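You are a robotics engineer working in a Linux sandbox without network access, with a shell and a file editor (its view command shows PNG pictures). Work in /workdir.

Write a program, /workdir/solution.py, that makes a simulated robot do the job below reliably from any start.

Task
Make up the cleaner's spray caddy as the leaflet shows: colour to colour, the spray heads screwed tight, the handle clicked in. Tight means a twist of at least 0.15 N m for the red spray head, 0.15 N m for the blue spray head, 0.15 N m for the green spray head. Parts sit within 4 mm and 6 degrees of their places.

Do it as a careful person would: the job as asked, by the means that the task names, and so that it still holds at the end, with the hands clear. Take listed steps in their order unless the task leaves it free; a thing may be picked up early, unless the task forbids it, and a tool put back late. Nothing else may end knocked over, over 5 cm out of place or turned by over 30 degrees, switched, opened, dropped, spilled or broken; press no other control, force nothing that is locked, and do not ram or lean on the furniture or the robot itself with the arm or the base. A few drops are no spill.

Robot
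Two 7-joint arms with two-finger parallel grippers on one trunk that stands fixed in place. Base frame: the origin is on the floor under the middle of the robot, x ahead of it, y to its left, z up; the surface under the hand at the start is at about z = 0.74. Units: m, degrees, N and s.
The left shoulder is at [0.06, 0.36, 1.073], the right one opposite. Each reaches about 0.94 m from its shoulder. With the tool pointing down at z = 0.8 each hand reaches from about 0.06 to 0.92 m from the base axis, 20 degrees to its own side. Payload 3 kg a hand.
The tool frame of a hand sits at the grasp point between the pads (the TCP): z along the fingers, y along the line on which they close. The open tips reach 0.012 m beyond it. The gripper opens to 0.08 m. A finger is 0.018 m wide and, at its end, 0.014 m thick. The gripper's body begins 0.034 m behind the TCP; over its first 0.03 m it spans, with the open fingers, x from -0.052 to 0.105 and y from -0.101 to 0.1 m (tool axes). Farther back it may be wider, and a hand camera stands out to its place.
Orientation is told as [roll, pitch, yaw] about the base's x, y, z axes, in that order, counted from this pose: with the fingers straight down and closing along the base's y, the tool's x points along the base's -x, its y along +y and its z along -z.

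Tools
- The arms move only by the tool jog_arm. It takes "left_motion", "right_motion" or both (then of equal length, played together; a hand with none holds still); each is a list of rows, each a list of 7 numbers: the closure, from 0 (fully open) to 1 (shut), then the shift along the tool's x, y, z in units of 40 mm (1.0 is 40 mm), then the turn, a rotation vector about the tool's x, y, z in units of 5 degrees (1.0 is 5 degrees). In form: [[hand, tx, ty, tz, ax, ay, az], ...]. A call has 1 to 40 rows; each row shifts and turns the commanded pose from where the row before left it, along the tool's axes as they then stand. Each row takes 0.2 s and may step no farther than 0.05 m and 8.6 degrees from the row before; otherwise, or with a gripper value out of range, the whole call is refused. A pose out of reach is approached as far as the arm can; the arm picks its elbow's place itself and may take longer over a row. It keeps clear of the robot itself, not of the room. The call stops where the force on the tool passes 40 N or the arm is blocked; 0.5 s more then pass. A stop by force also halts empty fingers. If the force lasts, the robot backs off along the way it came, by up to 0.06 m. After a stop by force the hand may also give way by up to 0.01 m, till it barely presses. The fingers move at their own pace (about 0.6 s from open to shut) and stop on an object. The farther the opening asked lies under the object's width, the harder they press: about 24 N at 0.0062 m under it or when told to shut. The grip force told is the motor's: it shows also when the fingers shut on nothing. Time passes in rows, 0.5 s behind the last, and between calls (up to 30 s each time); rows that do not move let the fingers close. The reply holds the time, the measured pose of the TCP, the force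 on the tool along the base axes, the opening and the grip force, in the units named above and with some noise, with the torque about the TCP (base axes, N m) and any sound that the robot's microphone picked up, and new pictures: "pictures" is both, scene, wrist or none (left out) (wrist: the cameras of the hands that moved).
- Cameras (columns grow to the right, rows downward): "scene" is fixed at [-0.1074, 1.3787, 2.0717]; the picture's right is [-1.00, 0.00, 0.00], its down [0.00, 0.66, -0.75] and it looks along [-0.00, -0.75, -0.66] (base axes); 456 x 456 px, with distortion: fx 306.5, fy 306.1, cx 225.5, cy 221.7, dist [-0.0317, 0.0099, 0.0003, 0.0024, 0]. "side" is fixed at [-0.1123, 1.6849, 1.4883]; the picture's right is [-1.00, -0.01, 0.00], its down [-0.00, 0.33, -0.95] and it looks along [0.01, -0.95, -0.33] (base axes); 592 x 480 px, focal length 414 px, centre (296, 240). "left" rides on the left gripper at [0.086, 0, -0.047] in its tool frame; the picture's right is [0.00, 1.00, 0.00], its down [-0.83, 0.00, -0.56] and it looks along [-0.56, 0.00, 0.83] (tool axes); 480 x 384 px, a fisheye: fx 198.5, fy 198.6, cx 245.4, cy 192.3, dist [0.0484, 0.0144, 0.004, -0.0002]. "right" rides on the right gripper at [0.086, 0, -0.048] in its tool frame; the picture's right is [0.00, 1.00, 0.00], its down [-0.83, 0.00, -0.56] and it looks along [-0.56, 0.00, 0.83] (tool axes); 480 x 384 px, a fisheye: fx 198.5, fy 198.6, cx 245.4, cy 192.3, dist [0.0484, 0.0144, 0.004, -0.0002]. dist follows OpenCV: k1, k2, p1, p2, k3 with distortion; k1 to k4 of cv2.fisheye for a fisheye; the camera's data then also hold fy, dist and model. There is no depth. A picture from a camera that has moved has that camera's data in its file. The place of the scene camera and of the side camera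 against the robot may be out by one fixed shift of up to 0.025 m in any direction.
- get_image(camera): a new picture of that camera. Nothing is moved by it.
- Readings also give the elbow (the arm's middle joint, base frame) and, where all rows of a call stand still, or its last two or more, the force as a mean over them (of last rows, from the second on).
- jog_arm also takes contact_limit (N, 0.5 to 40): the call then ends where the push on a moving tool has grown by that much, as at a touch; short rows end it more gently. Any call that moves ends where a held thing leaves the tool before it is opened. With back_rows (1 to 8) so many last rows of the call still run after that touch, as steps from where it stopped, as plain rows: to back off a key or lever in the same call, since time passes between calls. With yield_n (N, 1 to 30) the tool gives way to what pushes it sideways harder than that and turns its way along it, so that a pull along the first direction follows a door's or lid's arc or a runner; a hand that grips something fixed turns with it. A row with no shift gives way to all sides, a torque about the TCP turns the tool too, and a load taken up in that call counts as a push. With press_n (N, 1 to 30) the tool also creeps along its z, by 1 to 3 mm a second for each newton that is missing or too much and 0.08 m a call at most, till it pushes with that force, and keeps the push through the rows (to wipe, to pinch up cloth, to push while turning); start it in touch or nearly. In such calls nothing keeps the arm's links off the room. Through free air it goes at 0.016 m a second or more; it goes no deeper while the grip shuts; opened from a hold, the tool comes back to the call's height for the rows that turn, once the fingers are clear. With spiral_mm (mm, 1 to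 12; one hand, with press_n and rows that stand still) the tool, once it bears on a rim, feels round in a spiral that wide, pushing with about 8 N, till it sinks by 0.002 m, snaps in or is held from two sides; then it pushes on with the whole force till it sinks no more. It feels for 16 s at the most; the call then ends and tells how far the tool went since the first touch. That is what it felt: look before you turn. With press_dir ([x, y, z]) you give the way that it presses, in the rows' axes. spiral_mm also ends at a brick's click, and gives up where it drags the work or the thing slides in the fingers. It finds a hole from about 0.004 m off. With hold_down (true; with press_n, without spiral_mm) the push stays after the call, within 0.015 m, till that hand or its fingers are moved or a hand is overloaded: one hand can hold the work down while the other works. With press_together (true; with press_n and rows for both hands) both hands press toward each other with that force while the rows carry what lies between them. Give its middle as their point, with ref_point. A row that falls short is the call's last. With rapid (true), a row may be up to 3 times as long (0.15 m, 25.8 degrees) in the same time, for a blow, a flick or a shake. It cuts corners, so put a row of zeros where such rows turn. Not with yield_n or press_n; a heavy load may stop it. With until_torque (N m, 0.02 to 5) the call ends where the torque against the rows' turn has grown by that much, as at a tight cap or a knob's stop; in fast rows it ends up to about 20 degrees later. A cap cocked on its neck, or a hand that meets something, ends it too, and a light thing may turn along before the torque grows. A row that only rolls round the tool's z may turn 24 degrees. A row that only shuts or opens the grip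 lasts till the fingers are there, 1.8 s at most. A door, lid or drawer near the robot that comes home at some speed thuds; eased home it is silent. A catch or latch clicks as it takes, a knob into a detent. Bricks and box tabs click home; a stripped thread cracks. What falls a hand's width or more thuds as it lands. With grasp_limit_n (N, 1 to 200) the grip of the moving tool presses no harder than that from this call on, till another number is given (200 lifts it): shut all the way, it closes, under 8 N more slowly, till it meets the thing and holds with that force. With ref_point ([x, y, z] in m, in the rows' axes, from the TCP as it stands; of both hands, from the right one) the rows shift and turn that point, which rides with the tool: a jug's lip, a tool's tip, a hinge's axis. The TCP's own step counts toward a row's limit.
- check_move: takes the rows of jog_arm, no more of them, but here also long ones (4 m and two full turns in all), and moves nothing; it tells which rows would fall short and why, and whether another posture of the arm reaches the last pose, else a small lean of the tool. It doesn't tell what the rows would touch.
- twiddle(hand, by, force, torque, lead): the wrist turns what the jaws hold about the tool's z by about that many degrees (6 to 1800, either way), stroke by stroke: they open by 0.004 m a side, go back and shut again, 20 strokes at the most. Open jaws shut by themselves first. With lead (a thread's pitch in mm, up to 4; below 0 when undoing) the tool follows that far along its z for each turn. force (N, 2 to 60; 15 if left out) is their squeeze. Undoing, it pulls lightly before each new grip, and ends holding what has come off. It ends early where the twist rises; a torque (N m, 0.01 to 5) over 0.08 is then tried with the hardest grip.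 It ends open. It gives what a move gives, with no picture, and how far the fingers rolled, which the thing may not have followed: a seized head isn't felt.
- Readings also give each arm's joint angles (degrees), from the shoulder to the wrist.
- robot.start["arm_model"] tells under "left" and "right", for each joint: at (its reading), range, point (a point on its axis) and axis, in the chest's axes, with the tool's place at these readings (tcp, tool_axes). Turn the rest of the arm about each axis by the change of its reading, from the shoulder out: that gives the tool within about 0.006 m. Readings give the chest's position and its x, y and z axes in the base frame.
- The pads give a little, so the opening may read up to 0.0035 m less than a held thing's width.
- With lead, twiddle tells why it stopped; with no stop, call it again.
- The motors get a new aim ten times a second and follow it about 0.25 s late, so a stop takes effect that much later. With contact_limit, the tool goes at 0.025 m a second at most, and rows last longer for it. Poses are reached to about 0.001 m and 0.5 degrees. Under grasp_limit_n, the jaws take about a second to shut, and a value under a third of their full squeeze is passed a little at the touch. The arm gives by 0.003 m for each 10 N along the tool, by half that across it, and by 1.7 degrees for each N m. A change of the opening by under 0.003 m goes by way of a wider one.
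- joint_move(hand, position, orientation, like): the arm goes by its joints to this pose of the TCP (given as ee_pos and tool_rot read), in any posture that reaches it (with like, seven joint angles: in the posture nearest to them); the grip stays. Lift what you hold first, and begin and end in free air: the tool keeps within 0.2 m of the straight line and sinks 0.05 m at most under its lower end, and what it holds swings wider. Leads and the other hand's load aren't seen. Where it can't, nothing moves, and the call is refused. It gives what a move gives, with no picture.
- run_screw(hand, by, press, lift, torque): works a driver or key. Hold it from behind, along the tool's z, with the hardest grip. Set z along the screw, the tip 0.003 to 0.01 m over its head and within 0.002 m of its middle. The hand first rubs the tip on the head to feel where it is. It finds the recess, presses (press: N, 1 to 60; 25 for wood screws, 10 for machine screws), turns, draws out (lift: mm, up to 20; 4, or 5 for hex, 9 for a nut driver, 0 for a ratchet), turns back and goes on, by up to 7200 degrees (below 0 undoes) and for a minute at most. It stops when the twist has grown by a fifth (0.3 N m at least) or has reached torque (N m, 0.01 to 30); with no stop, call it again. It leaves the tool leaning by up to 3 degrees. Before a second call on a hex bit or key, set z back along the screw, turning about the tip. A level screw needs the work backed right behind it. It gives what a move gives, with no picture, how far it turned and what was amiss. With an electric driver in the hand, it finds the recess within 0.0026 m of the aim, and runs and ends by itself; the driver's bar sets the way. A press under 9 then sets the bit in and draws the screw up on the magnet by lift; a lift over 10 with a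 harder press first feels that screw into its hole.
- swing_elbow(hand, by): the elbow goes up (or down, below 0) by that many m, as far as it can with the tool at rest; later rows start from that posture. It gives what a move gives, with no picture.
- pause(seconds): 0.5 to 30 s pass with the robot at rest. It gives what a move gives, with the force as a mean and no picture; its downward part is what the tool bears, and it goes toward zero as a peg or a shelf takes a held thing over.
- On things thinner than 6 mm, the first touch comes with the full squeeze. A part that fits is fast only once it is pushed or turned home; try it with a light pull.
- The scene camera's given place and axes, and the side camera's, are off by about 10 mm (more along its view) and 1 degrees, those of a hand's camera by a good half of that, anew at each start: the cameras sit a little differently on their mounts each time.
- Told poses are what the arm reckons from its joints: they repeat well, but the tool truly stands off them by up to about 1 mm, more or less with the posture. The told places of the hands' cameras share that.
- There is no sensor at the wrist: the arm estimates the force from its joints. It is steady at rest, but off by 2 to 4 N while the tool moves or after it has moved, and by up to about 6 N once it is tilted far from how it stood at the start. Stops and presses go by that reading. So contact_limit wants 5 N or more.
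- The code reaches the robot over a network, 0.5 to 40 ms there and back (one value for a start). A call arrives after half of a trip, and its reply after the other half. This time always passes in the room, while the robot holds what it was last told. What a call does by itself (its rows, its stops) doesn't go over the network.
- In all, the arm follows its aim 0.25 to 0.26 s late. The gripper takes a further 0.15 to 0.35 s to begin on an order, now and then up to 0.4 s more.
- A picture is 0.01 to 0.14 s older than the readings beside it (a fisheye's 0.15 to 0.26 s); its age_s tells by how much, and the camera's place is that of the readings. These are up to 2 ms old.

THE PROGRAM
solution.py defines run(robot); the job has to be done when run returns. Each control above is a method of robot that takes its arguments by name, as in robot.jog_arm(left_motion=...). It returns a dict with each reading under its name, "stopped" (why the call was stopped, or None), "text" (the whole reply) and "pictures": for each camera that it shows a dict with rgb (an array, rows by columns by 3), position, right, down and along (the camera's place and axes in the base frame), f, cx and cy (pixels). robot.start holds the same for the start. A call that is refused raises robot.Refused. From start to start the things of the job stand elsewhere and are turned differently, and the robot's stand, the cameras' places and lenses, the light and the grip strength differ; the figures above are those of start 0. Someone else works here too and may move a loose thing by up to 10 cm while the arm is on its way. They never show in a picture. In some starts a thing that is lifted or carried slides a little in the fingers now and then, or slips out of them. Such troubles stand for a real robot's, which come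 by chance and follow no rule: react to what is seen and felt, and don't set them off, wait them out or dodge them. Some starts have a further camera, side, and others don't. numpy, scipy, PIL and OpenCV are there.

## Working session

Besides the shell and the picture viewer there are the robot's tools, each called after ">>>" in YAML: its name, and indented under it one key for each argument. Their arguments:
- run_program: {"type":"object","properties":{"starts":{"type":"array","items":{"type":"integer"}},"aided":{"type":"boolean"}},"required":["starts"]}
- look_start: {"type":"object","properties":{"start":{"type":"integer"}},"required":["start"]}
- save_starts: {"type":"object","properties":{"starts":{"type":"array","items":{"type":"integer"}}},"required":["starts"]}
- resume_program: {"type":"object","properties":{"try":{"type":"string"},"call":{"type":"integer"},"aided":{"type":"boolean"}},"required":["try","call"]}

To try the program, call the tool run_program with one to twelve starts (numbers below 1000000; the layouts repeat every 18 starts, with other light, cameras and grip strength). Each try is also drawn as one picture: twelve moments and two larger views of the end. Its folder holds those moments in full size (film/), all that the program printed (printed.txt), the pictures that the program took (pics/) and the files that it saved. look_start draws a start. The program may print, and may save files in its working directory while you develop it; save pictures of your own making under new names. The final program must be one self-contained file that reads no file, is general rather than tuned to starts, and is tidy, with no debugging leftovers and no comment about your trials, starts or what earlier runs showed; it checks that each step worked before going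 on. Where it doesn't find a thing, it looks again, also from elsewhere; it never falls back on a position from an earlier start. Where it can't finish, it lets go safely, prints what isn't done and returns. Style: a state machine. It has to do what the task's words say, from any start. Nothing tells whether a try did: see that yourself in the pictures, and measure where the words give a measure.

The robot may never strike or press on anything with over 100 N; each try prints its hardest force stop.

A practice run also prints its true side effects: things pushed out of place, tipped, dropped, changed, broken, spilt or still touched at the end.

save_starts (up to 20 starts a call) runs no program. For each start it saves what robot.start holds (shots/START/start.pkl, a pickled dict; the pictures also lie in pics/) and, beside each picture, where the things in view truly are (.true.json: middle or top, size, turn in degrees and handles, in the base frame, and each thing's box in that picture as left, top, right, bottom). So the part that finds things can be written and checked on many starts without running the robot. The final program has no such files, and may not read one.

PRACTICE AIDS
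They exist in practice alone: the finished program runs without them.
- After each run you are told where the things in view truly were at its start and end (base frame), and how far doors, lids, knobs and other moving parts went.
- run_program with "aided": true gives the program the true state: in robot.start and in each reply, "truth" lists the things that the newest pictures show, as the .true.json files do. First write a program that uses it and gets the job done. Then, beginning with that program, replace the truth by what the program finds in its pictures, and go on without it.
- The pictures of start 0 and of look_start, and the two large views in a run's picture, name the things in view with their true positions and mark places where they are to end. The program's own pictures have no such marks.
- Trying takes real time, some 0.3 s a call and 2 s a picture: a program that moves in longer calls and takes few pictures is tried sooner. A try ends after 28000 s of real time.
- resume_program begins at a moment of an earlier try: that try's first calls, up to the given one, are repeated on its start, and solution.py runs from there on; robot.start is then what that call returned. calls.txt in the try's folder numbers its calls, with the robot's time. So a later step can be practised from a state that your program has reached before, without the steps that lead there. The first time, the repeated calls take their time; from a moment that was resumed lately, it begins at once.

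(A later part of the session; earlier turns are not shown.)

```bash
cd /workdir/dev/src; cat 20_vision.py 30_search.py
```

```text
# ------------------------------------------------------------------------------------ vision

FAINT = ("pale", None)  # paints that hardly stand out from the table
GAMMA = 2.2
FIELD_OF_VIEW = 1.1  # radians from the camera's axis


def ramp(value, low, high):
    return np.clip((value - low) / (high - low), 0, 1)


def likeness(paint, colours):
    """How much colours look like a paint, from 0 to 1. The table's colour is (1, 1, 1)."""
    red, green, blue = np.moveaxis(np.log(np.maximum(colours, 0) + 0.06), -1, 0)
    light = colours.max(axis=-1)
    if paint == "red":
        return ramp(red - green + 0.6 * (blue - green) * (blue < green), 0.2, 0.45)
    if paint == "green":
        return ramp(np.minimum(green - red, 2 * (green - blue)), 0.1, 0.32)
    if paint == "blue":
        return ramp(np.minimum(blue - red, 2 * (blue - green)), 0.33, 0.6)
    if paint == "yellow":
        return ramp(green - blue - np.abs(red - green), 0.35, 0.65) * ramp(light, 0.35, 0.55)
    if paint == "brown":
        return ramp(red - blue, 0.55, 0.85) * ramp(np.abs(red - green - 0.42), 0.25, 0.15)
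    plain = ramp(np.abs(red - green), 0.3, 0.15)
    if paint == "grey":
        return plain * ramp(light, 0.95, 0.8) * ramp(np.abs(blue - red - 0.22), 0.19, 0.11)
    plain *= ramp(np.abs(blue - red), 0.5, 0.3)
    if paint in ("black", "dark"):
        return plain * ramp(light, 0.55, 0.38)
    return plain * ramp(light, 0.35, 0.55)


class Thing:
    """A shape at a pose, which is None while the thing has not been found."""

    def __init__(self, name, shape, pose=None):
        self.name, self.shape, self.pose = name, shape, pose

    def at(self, pose):
        return Thing(self.name, self.shape, pose)

    @property
    def middle(self):
        return carry(self.pose, self.shape.middle)

    @property
    def lean(self):
        return angle_between(self.pose[:3, 2], Z)

    @property
    def shows_from(self):
        """The height below which a rack may hide the thing."""
        return TABLE + self.shape.rack if self.shape.rack and self.lean < 20 else 0.0

    def distance(self, points):
        return self.shape.distance(carry(inverse(self.pose), points))

    def hides(self, eye, points):
        sight = unit(points - eye)
        near = np.linalg.norm(np.cross(sight, self.middle - eye), axis=1) < self.shape.radius
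        if near.any():
            near[near] = behind(self.shape.solids, self.pose, eye, points[near])
        return near


def behind(solids, pose, eye, points):
    """Which points the solids at this pose hide from the eye."""
    rays = (points - eye) @ pose[:3, :3]
    origin = carry(inverse(pose), eye)
    return np.any([solid.hit(origin, rays) < 0.99 for solid in solids], axis=0)


class View:
    """A picture of a hand's fisheye camera, with the hand as it stood."""

    def __init__(self, picture, arm):
        self.arm, self.tool = arm, arm.pose
        self.told = shift(picture["position"])
        self.told[:3, :3] = np.c_[picture["right"], picture["down"], picture["along"]]
        self.focal = np.array([picture["f"], picture["fy"]])
        self.centre = np.array([picture["cx"], picture["cy"]])
        self.lens = np.r_[picture["dist"][::-1], 1]
        rgb = np.asarray(picture["rgb"], np.float32)
        self.size = np.array(rgb.shape[1::-1])
        self.hand = hand_solids(round(arm.opening / MM))
        self.mask_hand()
        seen = rgb[self.open_field][::7]
        low, high = np.percentile(seen.min(axis=1), (60, 90))
        white = np.median(seen[(seen.min(axis=1) >= low) & (seen.min(axis=1) <= high)], axis=0)
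        self.colours = rgb / np.maximum(white, 1)

    def mask_hand(self):
        """Mark the pixels that the gripper's body leaves free, and those that the fingers do too."""
        self.field = np.zeros(self.size[::-1], np.uint8)
        radius = self.focal[0] * FIELD_OF_VIEW * np.polyval(self.lens, FIELD_OF_VIEW ** 2)
        cv2.circle(self.field, self.centre.astype(int), int(radius), 1, -1)
        cv2.rectangle(self.field, (0, 0), self.size - 1, 0, 5)
        self.field[self.silhouette(self.hand[4:5], self.tool, 3)] = 0
        self.open_field = (self.field > 0) & ~self.silhouette(self.hand[:4], self.tool, 3)

    @property
    def camera(self):
        return self.told @ self.arm.mount

    @property
    def eye(self):
        return self.camera[:3, 3]

    def project(self, points):
        local = carry(inverse(self.camera), points)
        radius = np.sqrt(local[..., 0] ** 2 + local[..., 1] ** 2) + 1e-12
        angle = np.minimum(np.arctan2(radius, local[..., 2]), 1.6)
        scale = angle * np.polyval(self.lens, angle ** 2) / radius
        return self.centre + self.focal * local[..., :2] * scale[..., None]

    def silhouette(self, solids, pose, margin):
        mask = np.zeros(self.size[::-1], np.uint8)
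        for solid in solids:
            points = carry(pose, solid.outline(carry(inverse(pose), self.eye))[0])
            if len(points) > 2:
                pixels = self.project(points)
                around = pixels - self.project(points.mean(axis=0))
                cv2.fillPoly(mask, [pixels[np.argsort(heading(around.T))].round().astype(np.int32)], 1)
        return cv2.dilate(mask, None, iterations=margin) > 0

    def read(self, image, pixels):
        """An image's values at the nearest pixels."""
        columns, rows = ((pixels[..., i] + 0.5).clip(0, self.size[i] - 1).astype(int) for i in (0, 1))
        return image[..., rows, columns]

    def sample(self, pixels):
        """Colours between the pixels."""
        if not pixels.size:
            return np.zeros((*pixels.shape[:-1], 3))
        grid = pixels.reshape(len(pixels), -1, 2).astype(np.float32)
        colours = cv2.remap(self.colours, grid, None, cv2.INTER_CUBIC, borderMode=cv2.BORDER_REPLICATE)
        return colours.reshape(*pixels.shape[:-1], 3)

    def sees(self, points, others=()):
        seen = self.read(self.field, self.project(points)) > 0
        seen[seen] = ~behind(self.hand[:4], self.tool, self.eye, points[seen])
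        for other in others:
            seen[seen] = ~other.hides(self.eye, points[seen])
        return seen

    def outlines(self, thing, others):
        """For each piece of a thing: its paint, its outline where in sight, and the way out."""
        shape = thing.shape
        eye = carry(inverse(thing.pose), self.eye)
        for piece in shape.solids + shape.patches:
            points, outward = piece.outline(eye)
            free = np.ones(len(points), bool)
            for solid in shape.solids:
                if solid is piece:
                    continue
                if solid.paint == piece.paint:
                    free &= np.isinf(solid.hit(eye, points + MM * outward - eye))
                free &= solid.hit(eye, points - eye) > 0.99
            points, outward = carry(thing.pose, points[free]), outward[free] @ thing.pose[:3, :3].T
            seen = self.sees(points, others) & (points[:, 2] > thing.shows_from)
            if seen.any():
                yield piece.paint, points[seen], outward[seen]

    def edges(self, paint, points, outward, reach):
        """Look for a paint's edge within `reach` pixels of outline points.

        Returns how far out it lies (pixels), how plain it is (0 to 1), and by how many pixels
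        the outline goes out for each m that its point moves.
        """
        pixels = self.project(points)
        slopes = (self.project(points[:, None] + 1e-5 * np.eye(3)) - pixels[:, None]) / 1e-5
        along = np.einsum("ni,nij->nj", np.cross(points - self.eye, outward), slopes)
        normal = unit(along[:, ::-1] * (1, -1))
        steps = np.arange(-reach - 2, reach + 3)
        line = pixels[:, None] + steps[:, None] * normal[:, None]
        outer, inner = (self.sample(line + side * normal[:, None]).clip(0) for side in (0.8, -0.8))
        strength = np.linalg.norm(outer ** GAMMA - inner ** GAMMA, axis=-1)
        before, here, after = strength[:, 1:-3], strength[:, 2:-2], strength[:, 3:-1]
        change = (outer - inner)[:, 2:-2]
        contrast = np.linalg.norm(change, axis=-1)
        if paint == "dark":
            fitting = ramp(change.mean(axis=-1), 0.01, 0.08)
        elif paint in FAINT:
            fitting = 0.5 * ramp(contrast, 0.04, 0.2)
        else:
            inside = likeness(paint, self.sample(line))
            fitting = ramp(inside[:, :-4] - inside[:, 4:], 0.05, 0.6) * ramp(contrast, 0.02, 0.2)
        merit = (here >= before) * (here > after) * fitting
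        rank = merit * np.sqrt(contrast) * np.exp(-0.5 * (steps[2:-2] / reach) ** 2)
        best = np.arange(len(points)), rank.argmax(axis=1)
        bend = np.minimum((before - 2 * here + after)[best], -1e-6)
        offset = best[1] - reach + np.clip(0.5 * (before - after)[best] / bend, -0.5, 0.5)
        return offset, merit[best], np.einsum("nij,nj->ni", slopes, normal)

    def measure(self, thing, others, reach):
        """All outline points of a thing with what `edges` finds for them; None if out of sight."""
        found = [(points, np.full(len(points), paint not in FAINT), *self.edges(paint, points, outward, reach))
                 for paint, points, outward in self.outlines(thing, others)]
        return [np.concatenate(column) for column in zip(*found)] or None


def twist(amounts):
    return shift(amounts[:3] * MM) @ turn(amounts[3:])


def twist_slopes(frame, points, slopes):
    """Slopes against a point's motion, as slopes against a twist (mm, degrees) of a frame."""
    moments = np.cross(points - frame[:3, 3], slopes)
    return np.c_[slopes @ frame[:3, :3] * MM, np.radians(moments @ frame[:3, :3])]


ARM_ERROR = np.array([0.4, 0.4, 0.4, 0.1, 0.1, 0.1])
MOUNT_ERROR = np.array([5, 5, 9, 0.6, 0.6, 0.6])


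def fit(thing, views, freedom, others=(), reaches=(6, 4, 3, 2, 2), frame=None, arms=()):
    """Move a thing till its outline lies on the edges in the views. Returns the share that does.

    `freedom` tells how far it may shift (mm) along and turn about the axes of `frame` (unless
    given: the base's axes at its middle). The camera mounts of `arms` are fitted along with it.
    """
    frame = shift(thing.middle) if frame is None else frame
    start = inverse(frame) @ thing.pose
    mounts = [arm.mount for arm in arms]
    stiffness = np.diag(np.concatenate([freedom, *[MOUNT_ERROR] * len(arms)]).clip(1e-3) ** -2.0)
    amounts = np.zeros(len(stiffness))
    share = 0.0
    for reach in reaches:
        systems = []
        for view in views:
            measured = view.measure(thing, others, reach)
            if measured:
                points, bold, offset, merit, slopes = measured
                matrix = np.hstack([twist_slopes(frame, points, slopes)] + [
                    -twist_slopes(view.camera, points, slopes) * (arm is view.arm) for arm in arms])
                slack = twist_slopes(view.tool, points, slopes) * ARM_ERROR
                systems.append((matrix, slack, offset, merit, bold, np.zeros(6)))
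        if not systems:
            return 0.0
        step = np.zeros(len(amounts))
        for scale in (0.6 * reach, 0.35 * reach, 0.25 * reach):
            normal, pull = stiffness.copy(), -stiffness @ amounts
            for matrix, slack, offset, merit, _, error in systems:
                rest = offset - matrix @ step
                weight = merit / (1 + ((rest - slack @ error) / scale) ** 2) ** 2
                give = np.linalg.solve(np.eye(6) + slack.T * weight @ slack, slack.T * weight)
                error[:] = give @ rest
                weighted = matrix.T * weight - matrix.T * weight @ slack @ give
                normal += weighted @ matrix
                pull += weighted @ offset
            step = np.linalg.solve(normal, pull)
        amounts += step
        thing.pose = frame @ twist(amounts[:6]) @ start
        for arm, mount, change in zip(arms, mounts, amounts[6:].reshape(-1, 6)):
            arm.mount = mount @ twist(change)
        met = np.concatenate([((merit > 0.15) & (np.abs(offset - matrix @ step - slack @ error) < 1.2))[bold]
                              for matrix, slack, offset, merit, bold, error in systems])
        share = met.sum() / (len(met) + 10)
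    return share


# ------------------------------------------------------------------------------------ search

SEARCH_AREA = ((0.22, 1.05), (-0.6, 0.6))
ON_TABLE = np.array([10, 10, 0, 0, 0, 10])
GOOD_MATCH, SURE_MATCH = 0.6, 0.9


def lattice(*axes):
    return np.stack(np.meshgrid(*axes, indexing="ij"), axis=-1)


class Evidence:
    """What the views say for and against a paint at points, leaving out what is known."""

    def __init__(self, paint, views, others):
        self.maps = {}
        for view in views:
            alike = likeness(paint, view.colours)
            yes, no = alike * view.open_field, (1 - alike) * view.open_field
            if paint == "black":  # the robot and the floor are dark too, but far bigger
                blobs, _ = ndimage.label(cv2.dilate(alike, None) > 0.3)
                cores = cv2.erode((blobs > 0).astype(np.uint8), None, iterations=14) > 0
                yes[np.isin(blobs, blobs[cores])] = no[np.isin(blobs, blobs[cores])] = 0
            for other in others:
                shape = other.shape
                no[view.silhouette(shape.solids, other.pose, 1)] *= 0.4
                same = [piece for piece in shape.solids + shape.patches
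                        if paint in (shape.key, piece.paint) or (paint, piece.paint) == ("black", "grey")]
                yes[view.silhouette(same, other.pose, 2)] = 0
            self.maps[view] = np.array([yes, no], np.float32)

    def spots(self, shape, upright, count):
        """The places where most of the paint is, at the heights where the shape would have it."""
        pitch = 8 * MM
        painted = shape.skin[shape.paints == shape.key, 2]
        low, high = np.percentile(painted, (40, 99)) if upright else (pitch, 0.08)
        points = lattice(*(np.arange(*span, pitch) for span in SEARCH_AREA),
                         TABLE + np.arange(high, low - MM, -pitch))
        yes, no = sum(view.read(maps, view.project(points)) for view, maps in self.maps.items())
        density = ndimage.gaussian_filter((yes / (yes + no + 1)) ** 3, max(1, shape.radius / 0.06))
        peaks = (density == ndimage.maximum_filter(density, (7, 7, 21))) & (density > 0.003)
        return points[peaks][np.argsort(-density[peaks])[:count]]

    def cover(self, views, points, normals):
        """For each row of points on a surface, how much of the paint is seen there."""
        yes, no = sum(view.read(self.maps[view], view.project(points))
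                      * (normals @ unit(view.eye - points[0, 0])).clip(0) for view in views).mean(axis=-1)
        return yes / (yes + no + 0.05)


def nearest_views(views, point, count, others=()):
    seeing = [view for view in views if view.sees(point[None], others)[0]]
    return sorted(seeing, key=lambda view: np.linalg.norm(view.eye - point))[:count]


def spread_out(points, count):
    """The indices of so many points, far from one another."""
    chosen, distance = [0], np.inf
    while len(chosen) < count:
        distance = np.minimum(distance, np.linalg.norm(points - points[chosen[-1]], axis=1))
        chosen.append(distance.argmax())
    return chosen


def guesses(shape, rest, spot, evidence):
    """Rough poses of a shape in one rest near a spot, each with its cover, the likeliest first."""
    views = nearest_views(evidence.maps, spot, 8)
    if not views:
        return []
    normals = shape.normals @ rest[:3, :3].T
    painted, pale = (np.flatnonzero((shape.paints == paint) & (normals[:, 2] > -0.5))
                     for paint in (shape.key, "pale"))
    centre = carry(rest, shape.skin[painted]).mean(axis=0) * (1, 1, 0)
    points = carry(rest, shape.skin) - centre
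    painted, pale = painted[spread_out(points[painted], 60)], pale[len(pale) % 40::40]
    span = (shape.period or 1) if rest is shape.rests[0] else 360
    leads = np.array([(*spot[:2], TABLE, yaw) for yaw in range(0, span, 45)])
    spread = np.array([0.25 * shape.radius, 0.25 * shape.radius, 8 * MM, 20])
    random = np.random.default_rng(0)
    for tries in (400, 300, 200, 150, 100, 100, 100):
        noise = random.normal(size=(len(leads), tries // len(leads), 4)) * spread
        noise[:, 0] = 0
        trials = (leads[:, None] + noise).reshape(-1, 4)
        trials[:, :2] = trials[:, :2].clip(spot[:2] - 0.5 * shape.radius, spot[:2] + 0.5 * shape.radius)
        trials[:, 2] = trials[:, 2].clip(TABLE)
        turns = Rotation.from_euler("z", -trials[:, 3:], degrees=True).as_matrix()
        cover = sum(weight * evidence.cover(views, points[some] @ turns + trials[:, None, :3],
                                            normals[some] @ turns)
                    for weight, some in ((1, painted), (-len(pale) / 50, pale)) if len(some))
        cover -= 1.5 * (trials[:, 2] - TABLE)
        kept = []
        while len(kept) < (6 if tries > 200 else 3) and cover.max() > -1:
            best = cover.argmax()
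            kept.append((cover[best], trials[best]))
            cover[np.abs(wrap((trials[:, 3] - trials[best, 3]) * 360 / span)) <= 30 * 360 / span] = -1
        leads = np.array([trial for _, trial in kept])
        spread *= 0.65
    return [(share, shift(trial[:3]) @ turn(trial[3] * Z) @ shift(-centre) @ rest)
            for share, trial in kept if share > kept[0][0] - 0.1]


def paint_samples(thing, views, others):
    """How much a thing's key paint shows at each of the points where it should."""
    painted = thing.shape.paints == thing.shape.key
    points = carry(thing.pose, thing.shape.skin[painted])
    normals = thing.shape.normals[painted] @ thing.pose[:3, :3].T
    found = []
    for view in views:
        facing = ((unit(view.eye - points) * normals).sum(axis=1) > 0.3) & (points[:, 2] > thing.shows_from)
        seen = points[facing][view.sees(points[facing] + MM * normals[facing], [thing, *others])]
        found += likeness(thing.shape.key, view.sample(view.project(seen))).tolist()
    return found


def has_gone(thing, view, others):
    samples = paint_samples(thing, [view], others)
    return len(samples) > 40 and np.mean(samples) < 0.25


def match(thing, views, others, outline_share):
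    """How well the views bear out a thing at its pose, from 0 to 1."""
    samples = paint_samples(thing, views, others)
    return min(1, outline_share / 0.8) * min(1, sum(samples) / (len(samples) + 3) / 0.5)


def refine(thing, views, others):
    """Fit a thing closely to views from several sides, and say how well it matches."""
    shape = thing.shape
    share = fit(thing, views, [8, 8, 8, 4, 4, 8], others, (8, 6, 4, 3, 2))
    for rest in shape.rests:
        tilt = swing(thing.pose[:3, :3] @ rest[2, :3], Z)
        level = turn(tilt, thing.middle) @ thing.pose
        gap = carry(level, shape.corners)[:, 2].min() - TABLE
        if np.linalg.norm(tilt) < 4 and abs(gap) < 3 * MM and not thing.shows_from:
            thing.pose = shift(-gap * Z) @ level
            share = fit(thing, views, [3, 3, 0.3, 0, 0, 3], others, (3, 2))
    return match(thing, views, others, share)


def candidates(shape, views, others, hint):
    """Poses worth a closer look: the hint, then upright ones, then all others."""
    if hint is not None:
        yield hint
    evidence = Evidence(shape.key, views, others)
    for upright, rests in ((True, shape.rests[:1]), (False, shape.rests[1:])):
        rough = [guess for spot in evidence.spots(shape, upright, 8) for rest in rests
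                 for guess in guesses(shape, rest, spot, evidence)]
        yield from (pose for cover, pose in sorted(rough, key=lambda guess: -guess[0])[:12] if cover > 0.2)


def search(thing, views, others, hint=None):
    """Look for a thing all over the views. Returns the best match and its pose."""
    best = 0.0, None
    for pose in candidates(thing.shape, views, others, hint):
        trial = thing.at(pose)
        near = nearest_views(views, trial.middle, 6, others)
        score = refine(trial, near, others) if len(near) > 1 else 0.0
        if score > best[0]:
            best = score, trial.pose
        if score > SURE_MATCH:
            break
    return best


def calibrate(caddy, views, arms):
    """Find the caddy together with how the cameras sit on the hands. Returns how well it matches."""
    evidence = Evidence(CADDY.key, views, ())
    rough = [guess for spot in evidence.spots(CADDY, True, 2)
             for guess in guesses(CADDY, CADDY.rests[0], spot, evidence)]
    if not rough:
        return 0.0
    _, pose = max(rough, key=lambda guess: guess[0])
    results = []
    for half_turn in (0, 180):
        caddy.pose = shift([*pose[:2, 3], TABLE]) @ turn((heading(pose[:3, 0]) + half_turn) * Z)
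        for arm in arms:
            arm.mount = np.eye(4)
        share = fit(caddy, views, [20, 20, 0.3, 0, 0, 10], (), (14, 10, 6, 4, 3, 2, 2), arms=arms)
        results.append((share, caddy.pose, [arm.mount for arm in arms]))
    share, caddy.pose, mounts = max(results, key=lambda result: result[0])
    for arm, mount in zip(arms, mounts):
        arm.mount = mount
    for view in views:
        view.mask_hand()
    return match(caddy, views, (), share)


def unexplained(view, things):
    """The pixels that show neither the hand nor one of the things."""
    pixels = view.open_field.copy()
    for thing in things:
        pixels &= ~view.silhouette(thing.shape.solids, thing.pose, 2)
    return pixels


def table_masks(view):
    """The pixels that have another colour than the table, that have its colour, and that surely
    show it, as they lie in a wide, even stretch."""
    colours = cv2.GaussianBlur(view.colours, None, 1.0)
    light = colours.mean(axis=-1)
    plain = (np.ptp(colours, axis=-1) < 0.2 * (light + 0.1)) & (light > 0.45)
    slope = cv2.morphologyEx(light, cv2.MORPH_GRADIENT, np.ones((3, 3)))
    even = plain & (slope < max(0.05, 3 * np.median(slope[view.open_field])))
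    stretches, _ = ndimage.label(ndimage.binary_erosion(even, iterations=2))
    wide = (np.bincount(stretches.ravel()) > 500)[stretches] & (stretches > 0)
    return np.array([~plain, plain, plain & ndimage.binary_dilation(wide, iterations=5)])


def low_clutter(views, things):
    """Points on the other low things: the space on the table through which no table is seen."""
    pitch = 4 * MM
    masks = [table_masks(view) & unexplained(view, things) for view in views]
    points = lattice(*(np.arange(*span, pitch) for span in SEARCH_AREA), TABLE + pitch * np.arange(1, 21))
    filled = np.zeros(points.shape[:3], bool)
    standing = np.ones(points.shape[:2], bool)
    for level in range(points.shape[2]):
        other, plain, table = sum(view.read(mask, view.project(points[standing, level])).astype(int)
                                  for view, mask in zip(views, masks))
        standing[standing] = (plain < 2) | (table < 1) if level else (other >= 3 + plain) & (table < 2)
        filled[..., level] = standing
    return points[filled & ~ndimage.binary_erosion(filled)]


def leaflets(views, things):
    """The leaflets that lean at the back of the table, found where their print agrees in all views."""
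    pitch = 6 * MM
    feet, sides = np.arange(0.65, 1.1, pitch), np.arange(-0.6, 1.0, pitch)
    sheet = carry(LEAFLET_LEAN, lattice(np.arange(0.02, 0.26, pitch), sides, [0])[:, :, 0])
    total, squares, count = np.zeros((3, len(feet), *sheet.shape[:2]))
    for view in views:
        pixels = view.project(sheet + lattice(feet, [0], [TABLE]))
        light = view.read(cv2.GaussianBlur(view.colours.mean(axis=-1), None, 1.5), pixels)
        seen = ndimage.minimum_filter1d(view.read(unexplained(view, things), pixels), 5)
        ink = seen * np.tanh(10 * (light - ndimage.uniform_filter1d(light, 5)))
        total, squares, count = total + ink, squares + ink ** 2, count + seen
    agreement = (total ** 2 - squares - 0.2 * (squares + 0.02 * count) * (count - 1)).sum(axis=1)
    offsets = np.arange(-34, 35)
    found = []
    for _ in range(2):
        sums = [sum(np.roll(agreement, (round(offset * np.radians(yaw)), -offset), (0, 1))
                    for offset in offsets) for yaw in range(-8, 9)]
        yaw, foot, side = np.unravel_index(np.argmax(sums), np.shape(sums))
        if np.max(sums) > 100:
            found.append(Thing("leaflet", LEAFLET, shift([feet[foot], sides[side], TABLE]) @ turn((yaw - 8) * Z)))
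            agreement[:, (side + offsets) % len(sides)] = -10
    return found
```

```bash
cd /workdir/dev/src; cat 40_arm.py 50_plan.py 60_kit.py
```

```text
# -------------------------------------------------------------------------------------- arms

FULL_OPENING = 0.08
UPPER_ARM, FOREARM, WRIST_OFFSET, HAND_LENGTH = 0.3266, 0.3928, 0.088, 0.207
LONGEST_STRETCH = 0.712
WIDEST_ROLL = 152
SETTLE_ROWS = 4
OUT_OF_REACH = "a pose was out of reach"

Posture = namedtuple("Posture", "stretch roll elbow wrist")
Load = namedtuple("Load", "thing grasp grip origin")  # grip: the thing's pose in the tool's frame


class Arm:
    """One arm with its gripper and camera. `aim` is the pose that the motors were last told."""

    def __init__(self, robot, side, readings):
        self.robot, self.side, self.readings = robot, side, readings
        self.outward = 1 if side == "left" else -1
        self.shoulder = np.add(readings["chest position"], readings["arm_model"][side]["point"][0])
        self.parking = tool_pose([0.36, 0.52 * self.outward, 1.1])
        self.mount = np.eye(4)  # the camera's true pose in the frame of its told pose
        self.aim = self.pose
        self.closure = float(np.clip(1 - self.opening / FULL_OPENING, 0, 1))
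        self.settled = True
        self.load = None
        self.refused = []  # poses that turned out to be beyond the arm

    def reading(self, name):
        return self.readings[f"{self.side}_{name}"]

    @property
    def pose(self):
        roll, pitch, yaw = self.reading("tool_rot")
        return tool_pose(self.reading("ee_pos"), yaw, pitch) @ turn(-roll * X)

    @property
    def opening(self):
        return self.reading("gripper_width")

    def posture(self, pose):
        """The arm at a tool pose with its elbow up; roll counts from the last joint's middle."""
        axis = pose[:3, 2]
        flange = pose[:3, 3] - HAND_LENGTH * axis
        offset = across(unit((flange - self.shoulder) * (1, 1, 0)), axis)
        for _ in range(3):
            wrist = flange - WRIST_OFFSET * offset
            stretch = np.linalg.norm(wrist - self.shoulder)
            along = (wrist - self.shoulder) / stretch
            out = (UPPER_ARM ** 2 - FOREARM ** 2 + stretch ** 2) / (2 * stretch)
            up = np.sqrt(max(UPPER_ARM ** 2 - out ** 2, 0))
            elbow = self.shoulder + out * along + up * across(Z, along)
            forearm = unit(wrist - elbow)
            offset = across(forearm - 0.215 * across(Z, forearm) + 0.3 * offset, axis)
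        roll = np.degrees(np.arctan2(np.cross(offset, pose[:3, 0]) @ axis, -offset @ pose[:3, 0]))
        return Posture(stretch, wrap(roll + 45 * self.outward), elbow, wrist)

    def reaches(self, pose):
        posture = self.posture(pose)
        return (0.25 < posture.stretch < LONGEST_STRETCH and abs(posture.roll) < WIDEST_ROLL
                and not any(np.allclose(pose, other, atol=0.02) for other in self.refused))

    def drawn_in(self, pose, spare=0.0):
        """The pose, moved level towards the shoulder until the arm is long enough for it."""
        step = shift(5 * MM * unit((self.shoulder - pose[:3, 3]) * (1, 1, 0)))
        while self.posture(pose).stretch > LONGEST_STRETCH - spare:
            pose = step @ pose
        return pose

    def coordinates(self, pose):
        """Position, lean and yaw; going straight in these keeps the last joint within range."""
        lean = swing(-Z, pose[:3, 2])
        about = heading(pose[:3, 3] - self.shoulder) + self.posture(pose).roll - 45 * self.outward
        return np.r_[pose[:3, 3], lean, wrap(heading(-(turn(-lean) @ pose)[:3, 0]), about)]

    def line(self, start, goal, step=0.045):
        """The poses, one a row, that lead from start to goal."""
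        a, b = self.coordinates(start), self.coordinates(goal)
        if apart(start, goal)[1] < 20:
            b[6] = wrap(b[6], a[6])
        count = int(max(np.linalg.norm((b - a)[:3]) / step, np.linalg.norm((b - a)[3:]) / 8.4)) + 1
        while True:
            poses = [shift(c[:3]) @ turn(c[3:6]) @ turn(c[6] * Z) @ FINGERS_DOWN
                     for c in np.linspace(a, b, count + 1)]
            if all(apart(p, q)[1] < 8.5 for p, q in zip(poses, poses[1:])):
                return poses[1:]
            count += 1

    def rows(self, poses):
        steps = [inverse(a) @ b for a, b in zip([self.aim, *poses], poses)]
        return [np.r_[self.closure, step[:3, 3] / 0.04, rotation_of(step) / 5].round(7).tolist()
                for step in steps]

    def call(self, control, **arguments):
        try:
            reply = getattr(self.robot, control)(**arguments)
        except self.robot.Refused as refusal:
            raise Trouble(f"{control} was refused: {refusal}") from refusal
        self.readings.update(reply)
        return reply

    def jog(self, poses, **limits):
        """Go through the poses. Returns why the arm stopped short, or None."""
        self.settled = False
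        for first in range(0, len(poses), 40):
            some = poses[first:first + 40]
            reply = self.call("jog_arm", **{f"{self.side}_motion": self.rows(some)}, **limits)
            if reply["stopped"] or "approached as far as" in reply["text"]:
                self.aim = self.pose
                return reply["stopped"] or OUT_OF_REACH
            self.aim = some[-1]
        return None

    def follow(self, poses, settle=False):
        """Go through the poses in free air."""
        stopped = self.jog(poses + poses[-1:] * (SETTLE_ROWS if settle else 0))
        distance, angle = apart(self.pose, poses[-1])
        if distance > 3 * MM or angle > 1.5:
            self.aim = self.pose
        self.check_load()
        if distance > 6 * MM or angle > 3:
            if stopped == OUT_OF_REACH:
                self.refused.append(poses[-1])
            raise Trouble(f"the {self.side} arm did not get there: {stopped or 'it was held back'}")
        self.settled = settle

    def move(self, goal, step=0.02, settle=False):
        self.follow(self.line(self.aim, goal, step), settle)

    def push(self, offset, force, step=2 * MM):
        """Go straight and slowly until the tool meets this force. Returns whether it did."""
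        start = self.aim
        stopped = self.jog(self.line(start, shift(offset) @ start, step), contact_limit=force)
        if stopped and "row's line" in stopped:
            way = unit(offset)
            self.aim = shift(way * (way @ (self.pose - start)[:3, 3])) @ start
        self.check_load()
        return bool(stopped)

    def set_opening(self, opening):
        closure = float(np.clip(1 - opening / FULL_OPENING, 0, 1))
        if abs(closure - self.closure) > 0.01:
            self.closure = closure
            self.jog([self.aim] * 3)

    def holds(self):
        return self.load is not None and self.opening > 0.5 * self.load.grasp.width

    def check_load(self):
        if self.load:
            self.load.thing.pose = self.pose @ self.load.grip
            if not self.holds():
                raise Trouble(f"the {self.load.thing.name} has slipped out of the fingers")

    def release(self):
        opening, self.load = self.load.grasp.opening, None
        self.set_opening(opening)

    def accepts(self, *goals):
        """Whether the robot's own check finds the way through these poses within reach."""
        poses = []
        for start, goal in zip([self.aim, *goals], goals):
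            poses += self.line(start, goal)[::-1][::5][::-1]
        try:
            reply = self.robot.check_move(**{f"{self.side}_motion": self.rows(poses)})
        except self.robot.Refused:
            return False
        return "fall short" not in reply["text"]

    def look(self):
        if not self.settled:
            self.call("pause", seconds=0.5)
            self.settled = True
        return View(self.robot.get_image(camera=self.side)["pictures"][self.side], self)


# ---------------------------------------------------------------------------------- planning

APPROACH = 0.055  # the straight way along the fingers into and out of a grasp
HOVER = 0.025  # how high over its hole or the table a thing is lined up
LEAST_GAP, AMPLE_GAP = 2 * MM, 25 * MM

Option = namedtuple("Option", "cost pose")
Plan = namedtuple("Plan", "cost arm grasp start end final")


class Grasp:
    """The tool's pose in a thing's frame. `cost` is the price of fitting the thing held so."""

    def __init__(self, tool, width, cost):
        self.tool, self.width, self.cost = tool, width, cost
        self.opening = min(width + 16 * MM, FULL_OPENING)


def grasps(point, closing, width, pitches, short=0, cost=0.0):
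    """Grasps at a point (mm), pitched to either side about the line on which the jaws close, with
    the camera on either side. The TCP stays `short` mm before the point."""
    return [Grasp(shift(np.multiply(point, MM)) @ turn(pitch * closing)
                  @ tool_pose(short * MM * Z, heading(closing) + side), width * MM, cost)
            for pitch in np.unique([pitches, np.negative(pitches)]) for side in (-90, 90)]


def backed_off(tool, distance=APPROACH):
    return tool @ shift(-distance * Z)


def raised(pose, height):
    return shift(height * Z) @ pose


def twins(shape, pose):
    """The poses in which a shape looks the same."""
    return [pose @ turn(angle * Z) for angle in range(0, 360, shape.period or 15)]


class Obstacles:
    """Points on all that the hand and its load have to keep clear of."""

    def __init__(self, things, clutter):
        points = np.vstack([clutter, *(carry(thing.pose, thing.shape.cloud) for thing in things)])
        self.points = points[np.argsort(points[:, 2])]
        self.tree = cKDTree(self.points)

    def gap(self, solids, pose):
        """How near solids at a pose come to the points, up to AMPLE_GAP."""

        def within(points, low, high):
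            for axis in range(3):
                values = points[:, axis]
                points = points[(values > low[axis] - AMPLE_GAP) & (values < high[axis] + AMPLE_GAP)]
            return points

        corners = carry(pose, np.vstack([solid.corners for solid in solids]))
        first = np.searchsorted(self.points[:, 2], corners[:, 2].min() - AMPLE_GAP)
        near = carry(inverse(pose), within(self.points[first:], corners.min(axis=0), corners.max(axis=0)))
        if not len(near):
            return AMPLE_GAP
        return min(solid.distance(within(near, *solid.bounds)).min(initial=AMPLE_GAP) for solid in solids)

    def clearance(self, solids, pose):
        """Like `gap`, with the table counted in."""
        lowest = min(carry(pose, solid.corners)[:, 2].min() for solid in solids) - TABLE
        return lowest if lowest < 0 else min(lowest, self.gap(solids, pose))

    def arm_clearance(self, arm, tool, opening, load=None):
        posture = arm.posture(tool)
        forearm = np.linspace(posture.wrist, posture.elbow, 8)[:4]
        gaps = [min(self.tree.query(forearm, distance_upper_bound=0.1)[0].min(),
                    forearm[:, 2].min() - TABLE) - 0.07,
                self.clearance(hand_solids(round(opening / MM)), tool)]
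        if load:
            gaps.append(self.clearance(load.thing.shape.solids, tool @ load.grip))
        return min(gaps)

    def effort(self, arm, tool, opening, lift):
        """The cost of a grasp or release with the tool here; infinite where it cannot be done."""
        lean = angle_between(tool[:3, 2], -Z)
        ends = [tool, backed_off(tool), raised(tool, lift)]
        if lean > 62 or not all(arm.reaches(pose) for pose in ends):
            return np.inf
        gap = AMPLE_GAP
        for pose in ends + [backed_off(tool, APPROACH / 2)]:
            gap = min(gap, self.arm_clearance(arm, pose, opening))
            if gap < LEAST_GAP:
                return np.inf
        posture = arm.posture(ends[2])
        return (lean / 40 + 4 * MM / gap + posture.stretch + ramp(posture.stretch, 0.68, 0.72)
                + ramp(abs(posture.roll), 130, 160))

    def route(self, arm, goal):
        """The rows of a free way for the hand and its load: straight, or up, across and down."""
        start = arm.aim

        def clearance(pose):
            return self.arm_clearance(arm, pose, arm.opening, arm.load)

        ends = [(pose[:3, 3], clearance(pose)) for pose in (start, goal)]

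        def free(pose):
            needed = min(AMPLE_GAP, *(gap + 0.25 * max(0, np.linalg.norm(pose[:3, 3] - end) - 0.1)
                                      + 0.3 * np.linalg.norm((pose[:3, 3] - end)[:2]) for end, gap in ends))
            return clearance(pose) > needed - 1.5 * MM

        if ends[1][1] > 0:
            for spare, height in itertools.product((0, 0.04, 0.1), np.arange(0.8, 1.2, 0.04)):
                tops = [arm.drawn_in(raised(pose, max(0, height - pose[2, 3])), spare) for pose in (start, goal)]
                legs = list(zip([start, *tops], [*tops, goal]))
                poses = [pose for leg in legs for pose in arm.line(*leg, step=0.02)]
                if (max(arm.posture(pose).stretch for pose in poses) < LONGEST_STRETCH + 3 * MM
                        and all(free(pose) for pose in poses)):
                    pace = 0.03 if arm.load else 0.045
                    return [pose for a, b in legs if not np.allclose(a, b)
                            for pose in [*arm.line(a, b, pace), b]] or [goal]
        raise Trouble(f"there is no free way for the {arm.side} hand")

    def free_spots(self, count):
        """Places on the table with room around them, where both arms get to."""
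        spots = lattice(np.arange(0.44, 0.7, 0.02), np.arange(-0.15, 0.45, 0.02), [TABLE]).reshape(-1, 3)
        room = self.tree.query(spots)[0]
        worth = np.minimum(room, 0.14) - 0.15 * np.linalg.norm(spots[:, :2] - (0.55, 0.15), axis=1)
        chosen = []
        for index in np.argsort(-worth):
            if room[index] > 0.06 and all(np.linalg.norm(spots[index] - spot) > 0.1 for spot in chosen):
                chosen.append(spots[index])
        return chosen[:count]


def options(part, pose, lift, arms, obstacles):
    """For each arm and grasp, the best twin of a pose to take the part from or to leave it in."""
    found = {}
    for twin, grasp in itertools.product(twins(part.shape, pose), part.grasps):
        tool = twin @ grasp.tool
        for arm in arms if abs(tool[2, 1]) < 0.5 else ():
            cost = obstacles.effort(arm, tool, grasp.opening, lift) + 3 * abs(tool[2, 1])
            if cost < found.get((arm, grasp), Option(np.inf, None)).cost:
                found[arm, grasp] = Option(cost, twin)
    return found


def plan_move(part, place, arms, obstacles):
    """The next move of a part: to its place, or else to the table, to be taken anew from there."""
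    starts = options(part, part.pose, part.shape.rack + HOVER, arms, obstacles)
    ends = {key: Option(option.cost + key[1].cost, option.pose)
            for key, option in options(part, place, part.depth + HOVER, arms, obstacles).items()}

    def plans(final):
        return [Plan(starts[key].cost + ends[key].cost, *key, starts[key].pose, ends[key].pose, final)
                for key in starts if key in ends]

    found, stops = plans(True), None
    for enough in (7, 14):
        if not starts or any(plan.cost < enough for plan in found):
            break
        stops = stops or [
            options(part, shift(spot) @ turn(yaw * Z) @ rest, HOVER, arms, obstacles)
            for spot in obstacles.free_spots(2) for yaw in range(0, 360, 45)
            for rest in part.shape.rests[bool(part.shape.rack):3]
            if obstacles.gap(part.shape.solids, shift(spot) @ turn(yaw * Z) @ rest) > 0.01]
        onward, ends = ends, {}
        for stop in stops:
            rest = min((stop[key].cost + onward[key].cost for key in stop if key in onward), default=np.inf)
            for key, option in stop.items():
                if option.cost + rest < ends.get(key, Option(np.inf, None)).cost:
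                    ends[key] = Option(option.cost + rest, option.pose)
        found += plans(False)
    if not found:
        raise Trouble(f"no grasp brings the {part.name} to its place")
    return min(found, key=lambda plan: plan.cost)


# ----------------------------------------------------------------------------------- the kit

THREAD_PITCH, THREAD_TURN = 3 * MM, 733  # a spray head turns so many degrees till it is tight
NOZZLE_AHEAD = -90  # in the caddy's frame

BOTTLE_GRASPS = grasps((0, 0, 103), X, 52, [0]) + grasps((0, 0, 99), X, 52, [15, 30, 45], short=7)
REFILL_GRASPS = grasps((0, 0, 117), X, 11, [0]) + grasps((0, 0, 114), X, 11, [15, 30, 45], short=6.2)
HEAD_GRASPS = ([Grasp(grasp.tool, grasp.width, 1.5 * (grasp.tool[0, 0] > 0))
                for grasp in grasps((0, 0, 49), Y, 24, [0, 15, 30, 40])]
               + grasps((14, 0, 45), X, 74, [0, 15, 30, 40, 48, 67, 82, 97, 112, 128], short=8, cost=20))
HANDLE_GRASPS = [grasp for side in (-1, 1)
                 for grasp in grasps((45 * side, 0, 136), Y, 17.5, [0, 15, 30])
                 + grasps((55 * side, 0, 95), X, 14, [45], short=14, cost=2)]
SQUEEGEE_GRASPS = ([grasp for x in (-38, -25, 0, 25, 38)
                    for grasp in grasps((x, 0, 97), Y, 8.5, [0, 15, 30, 45], short=5, cost=abs(x) / 100)]
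                   + grasps((0, 0, 62), X, 22, [45], short=17, cost=2))
BRUSH_GRASPS = grasps((0, 0, 121), X, 25, [0, 15, 30]) + grasps((0, 0, 80), X, 16, [45], short=10, cost=1)
CADDY_GRASPS = grasps((-55, -41, 30), X, 55, [0, 15]) + grasps((55, -41, 30), X, 55, [0, 15])
SCREWING_GRASPS = grasps((0, 0, 49), Y, 24, [0])


class Part(Thing):
    """A thing that goes into the caddy.

    `site` is its pose in the caddy's frame when it has been let down by `depth` into its hole,
    `travel` how much farther its `fastening` takes it, and `onto` the parts that it goes into.
    """

    def __init__(self, name, shape, holds, site, depth, onto=(), fastening=None, travel=0, yaw=0):
        super().__init__(name, shape)
        self.grasps, self.onto, self.fastening = holds, onto, fastening
        self.site = shift(np.multiply(site, MM)) @ turn(yaw * Z)
        self.depth, self.travel = depth * MM, travel * MM
        self.placed = self.fastened = False
        self.turned = 0.0

    @property
    def done(self):
        return self.placed and (self.fastened or not self.fastening)


def kit():
    """The parts in the leaflet's order."""
    bottles, refills, heads = [], [], []
    for colour, pocket in POCKETS.items():
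        bottles.append(Part(f"{colour} bottle", bottle_shape(colour), BOTTLE_GRASPS, (*pocket, 6), 36))
        refills.append(Part(f"{colour} refill", refill_shape(colour), REFILL_GRASPS, (*pocket, 39), 100,
                            onto=[bottles[-1]]))
        heads.append(Part(f"{colour} spray head", head_shape(colour), HEAD_GRASPS, (*pocket, 131), 24,
                          onto=[bottles[-1], refills[-1]], fastening="thread", travel=6,
                          yaw=NOZZLE_AHEAD + THREAD_TURN))
    return bottles + refills + heads + [
        Part("handle", HANDLE, HANDLE_GRASPS, (*HANDLE_SITE, 10), 32, fastening="catch", travel=4),
        Part("squeegee", SQUEEGEE, SQUEEGEE_GRASPS, (*SQUEEGEE_SITE, 6), 36),
        Part("brush", BRUSH, BRUSH_GRASPS, (*BRUSH_SITE, 6), 36)]


class Bench:
    """What is known of the things on the table."""

    def __init__(self):
        self.caddy, self.parts = Thing("caddy", CADDY), kit()
        self.leaflets, self.clutter = [], np.zeros((0, 3))

    def known(self, *but):
        return [thing for thing in [self.caddy, *self.parts] if thing.pose is not None and thing not in but]

    def obstacles(self, *but):
        return Obstacles(self.known(*but) + self.leaflets, self.clutter)

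    def move_caddy(self, pose):
        for part in self.parts:
            if part.placed:
                part.pose = pose @ inverse(self.caddy.pose) @ part.pose
        self.caddy.pose = pose

    def place_of(self, part):
        """Where a part goes: its site, centred on the parts that it goes into."""
        place = self.caddy.pose @ part.site
        if part.onto:
            place[:2, 3] = np.mean([carry(base.pose, base.shape.height * Z) for base in part.onto], axis=0)[:2]
        return place

    def misfit(self, part):
        """How far a part is to the side of and above its final place, and how far it leans."""
        place = self.caddy.pose @ raised(part.site, -part.travel)
        x, y, z = carry(inverse(place) @ part.pose, part.shape.height / 2 * Z)
        return np.hypot(x, y), z - part.shape.height / 2, part.lean

    def sits(self, part):
        aside, above, lean = self.misfit(part)
        return aside < 3.5 * MM and lean < 5 and -4 * MM < above < 3.5 * MM + part.travel * (not part.fastened)

    def track(self, thing, views, freedom):
        """Fit a thing near where it is thought to be. Returns its pose, or None if it is not there."""
        trial, others = thing.at(thing.pose), self.known(thing)
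        share = fit(trial, views, freedom, others, (10, 7, 5, 3, 2, 2))
        return trial.pose if match(trial, views, others, share) > GOOD_MATCH else None

    def track_caddy(self, views):
        pose = self.track(self.caddy, views, [10, 10, 0.7, 0, 0, 10])
        if pose is not None:
            self.move_caddy(pose)
        return pose is not None

    def find_caddy(self, views):
        if not self.track_caddy(views):
            score, pose = search(self.caddy, views, [part for part in self.known(self.caddy) if not part.placed])
            if pose is not None:
                self.move_caddy(pose)
            if not self.track_caddy(views):
                raise Trouble("the caddy is not to be seen")

    def review(self, views):
        """Check the parts that have been put in, as far as they still show."""
        covered = [part.onto[-1] for part in self.parts if part.placed and part.fastening == "thread"]
        for part in self.parts:
            if part.placed and part not in covered:
                pose = self.track(part, views, [3, 3, 6, 3, 3, 10])
                part.pose = part.pose if pose is None else pose
                if pose is None or not self.sits(part):
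                    print(f"The {part.name} does not sit in its place.")
                    part.placed = part.fastened = False

    def find_parts(self, views):
        """Find all loose parts, and map what else stands on the table."""
        hints = {part: part.pose for part in self.parts if not part.placed}
        for part in hints:
            part.pose = None
        for needed in (SURE_MATCH, GOOD_MATCH):
            for part, hint in hints.items():
                if part.pose is None:
                    score, pose = search(part, views, self.known(), hint)
                    part.pose = pose if score > needed else None
        self.leaflets = leaflets(views, self.known())
        self.clutter = low_clutter(views, self.known() + self.leaflets)
        for part in hints:
            if part.pose is None:
                raise Trouble(f"the {part.name} is not to be seen")
            part.placed = self.sits(part)

    def strain(self, caddy_pose, arms):
        """By how much the caddy at a pose stands too far off for the work that is left."""
        excess = [-np.inf]
        for part in self.parts:
            if not part.done:
                site = (caddy_pose @ part.site)[:3, 3]
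                source = part.middle if part.shape.rack else site  # what cannot stand cannot change hands
                arm = min(arms, key=lambda arm: np.linalg.norm(source - arm.shoulder))
                excess.append(np.linalg.norm((site - arm.shoulder)[:2]) - (0.775 if part.shape.period else 0.82))
        return max(excess)


def plan_pull(bench, arms):
    """The shortest free pull that brings the caddy within reach, or None."""
    caddy = bench.caddy
    around = bench.obstacles(caddy, *(part for part in bench.parts if part.placed))
    for_hand = bench.obstacles(caddy)
    gap = around.gap(CADDY.solids, caddy.pose)
    pulls = lattice(np.arange(-0.3, 0.01, 0.02), np.arange(-0.2, 0.21, 0.02), [0]).reshape(-1, 3)
    for pull in sorted(pulls, key=np.linalg.norm):
        end = shift(pull) @ caddy.pose
        if bench.strain(end, arms) > -0.02:
            continue
        way = np.linspace(0 * pull, pull, 9)
        if any(around.gap(CADDY.solids, shift(step) @ caddy.pose) < min(0.015, gap - MM + 0.1 * np.linalg.norm(step))
               for step in way):
            continue
        plans = [Plan(max(for_hand.effort(arm, shift(step) @ caddy.pose @ grasp.tool, grasp.opening, 0)
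                          for step in way), arm, grasp, caddy.pose, end, False)
                 for arm in arms for grasp in CADDY_GRASPS]
        best = min(plans, key=lambda plan: plan.cost)
        if best.cost < np.inf:
            return best
    return None
```

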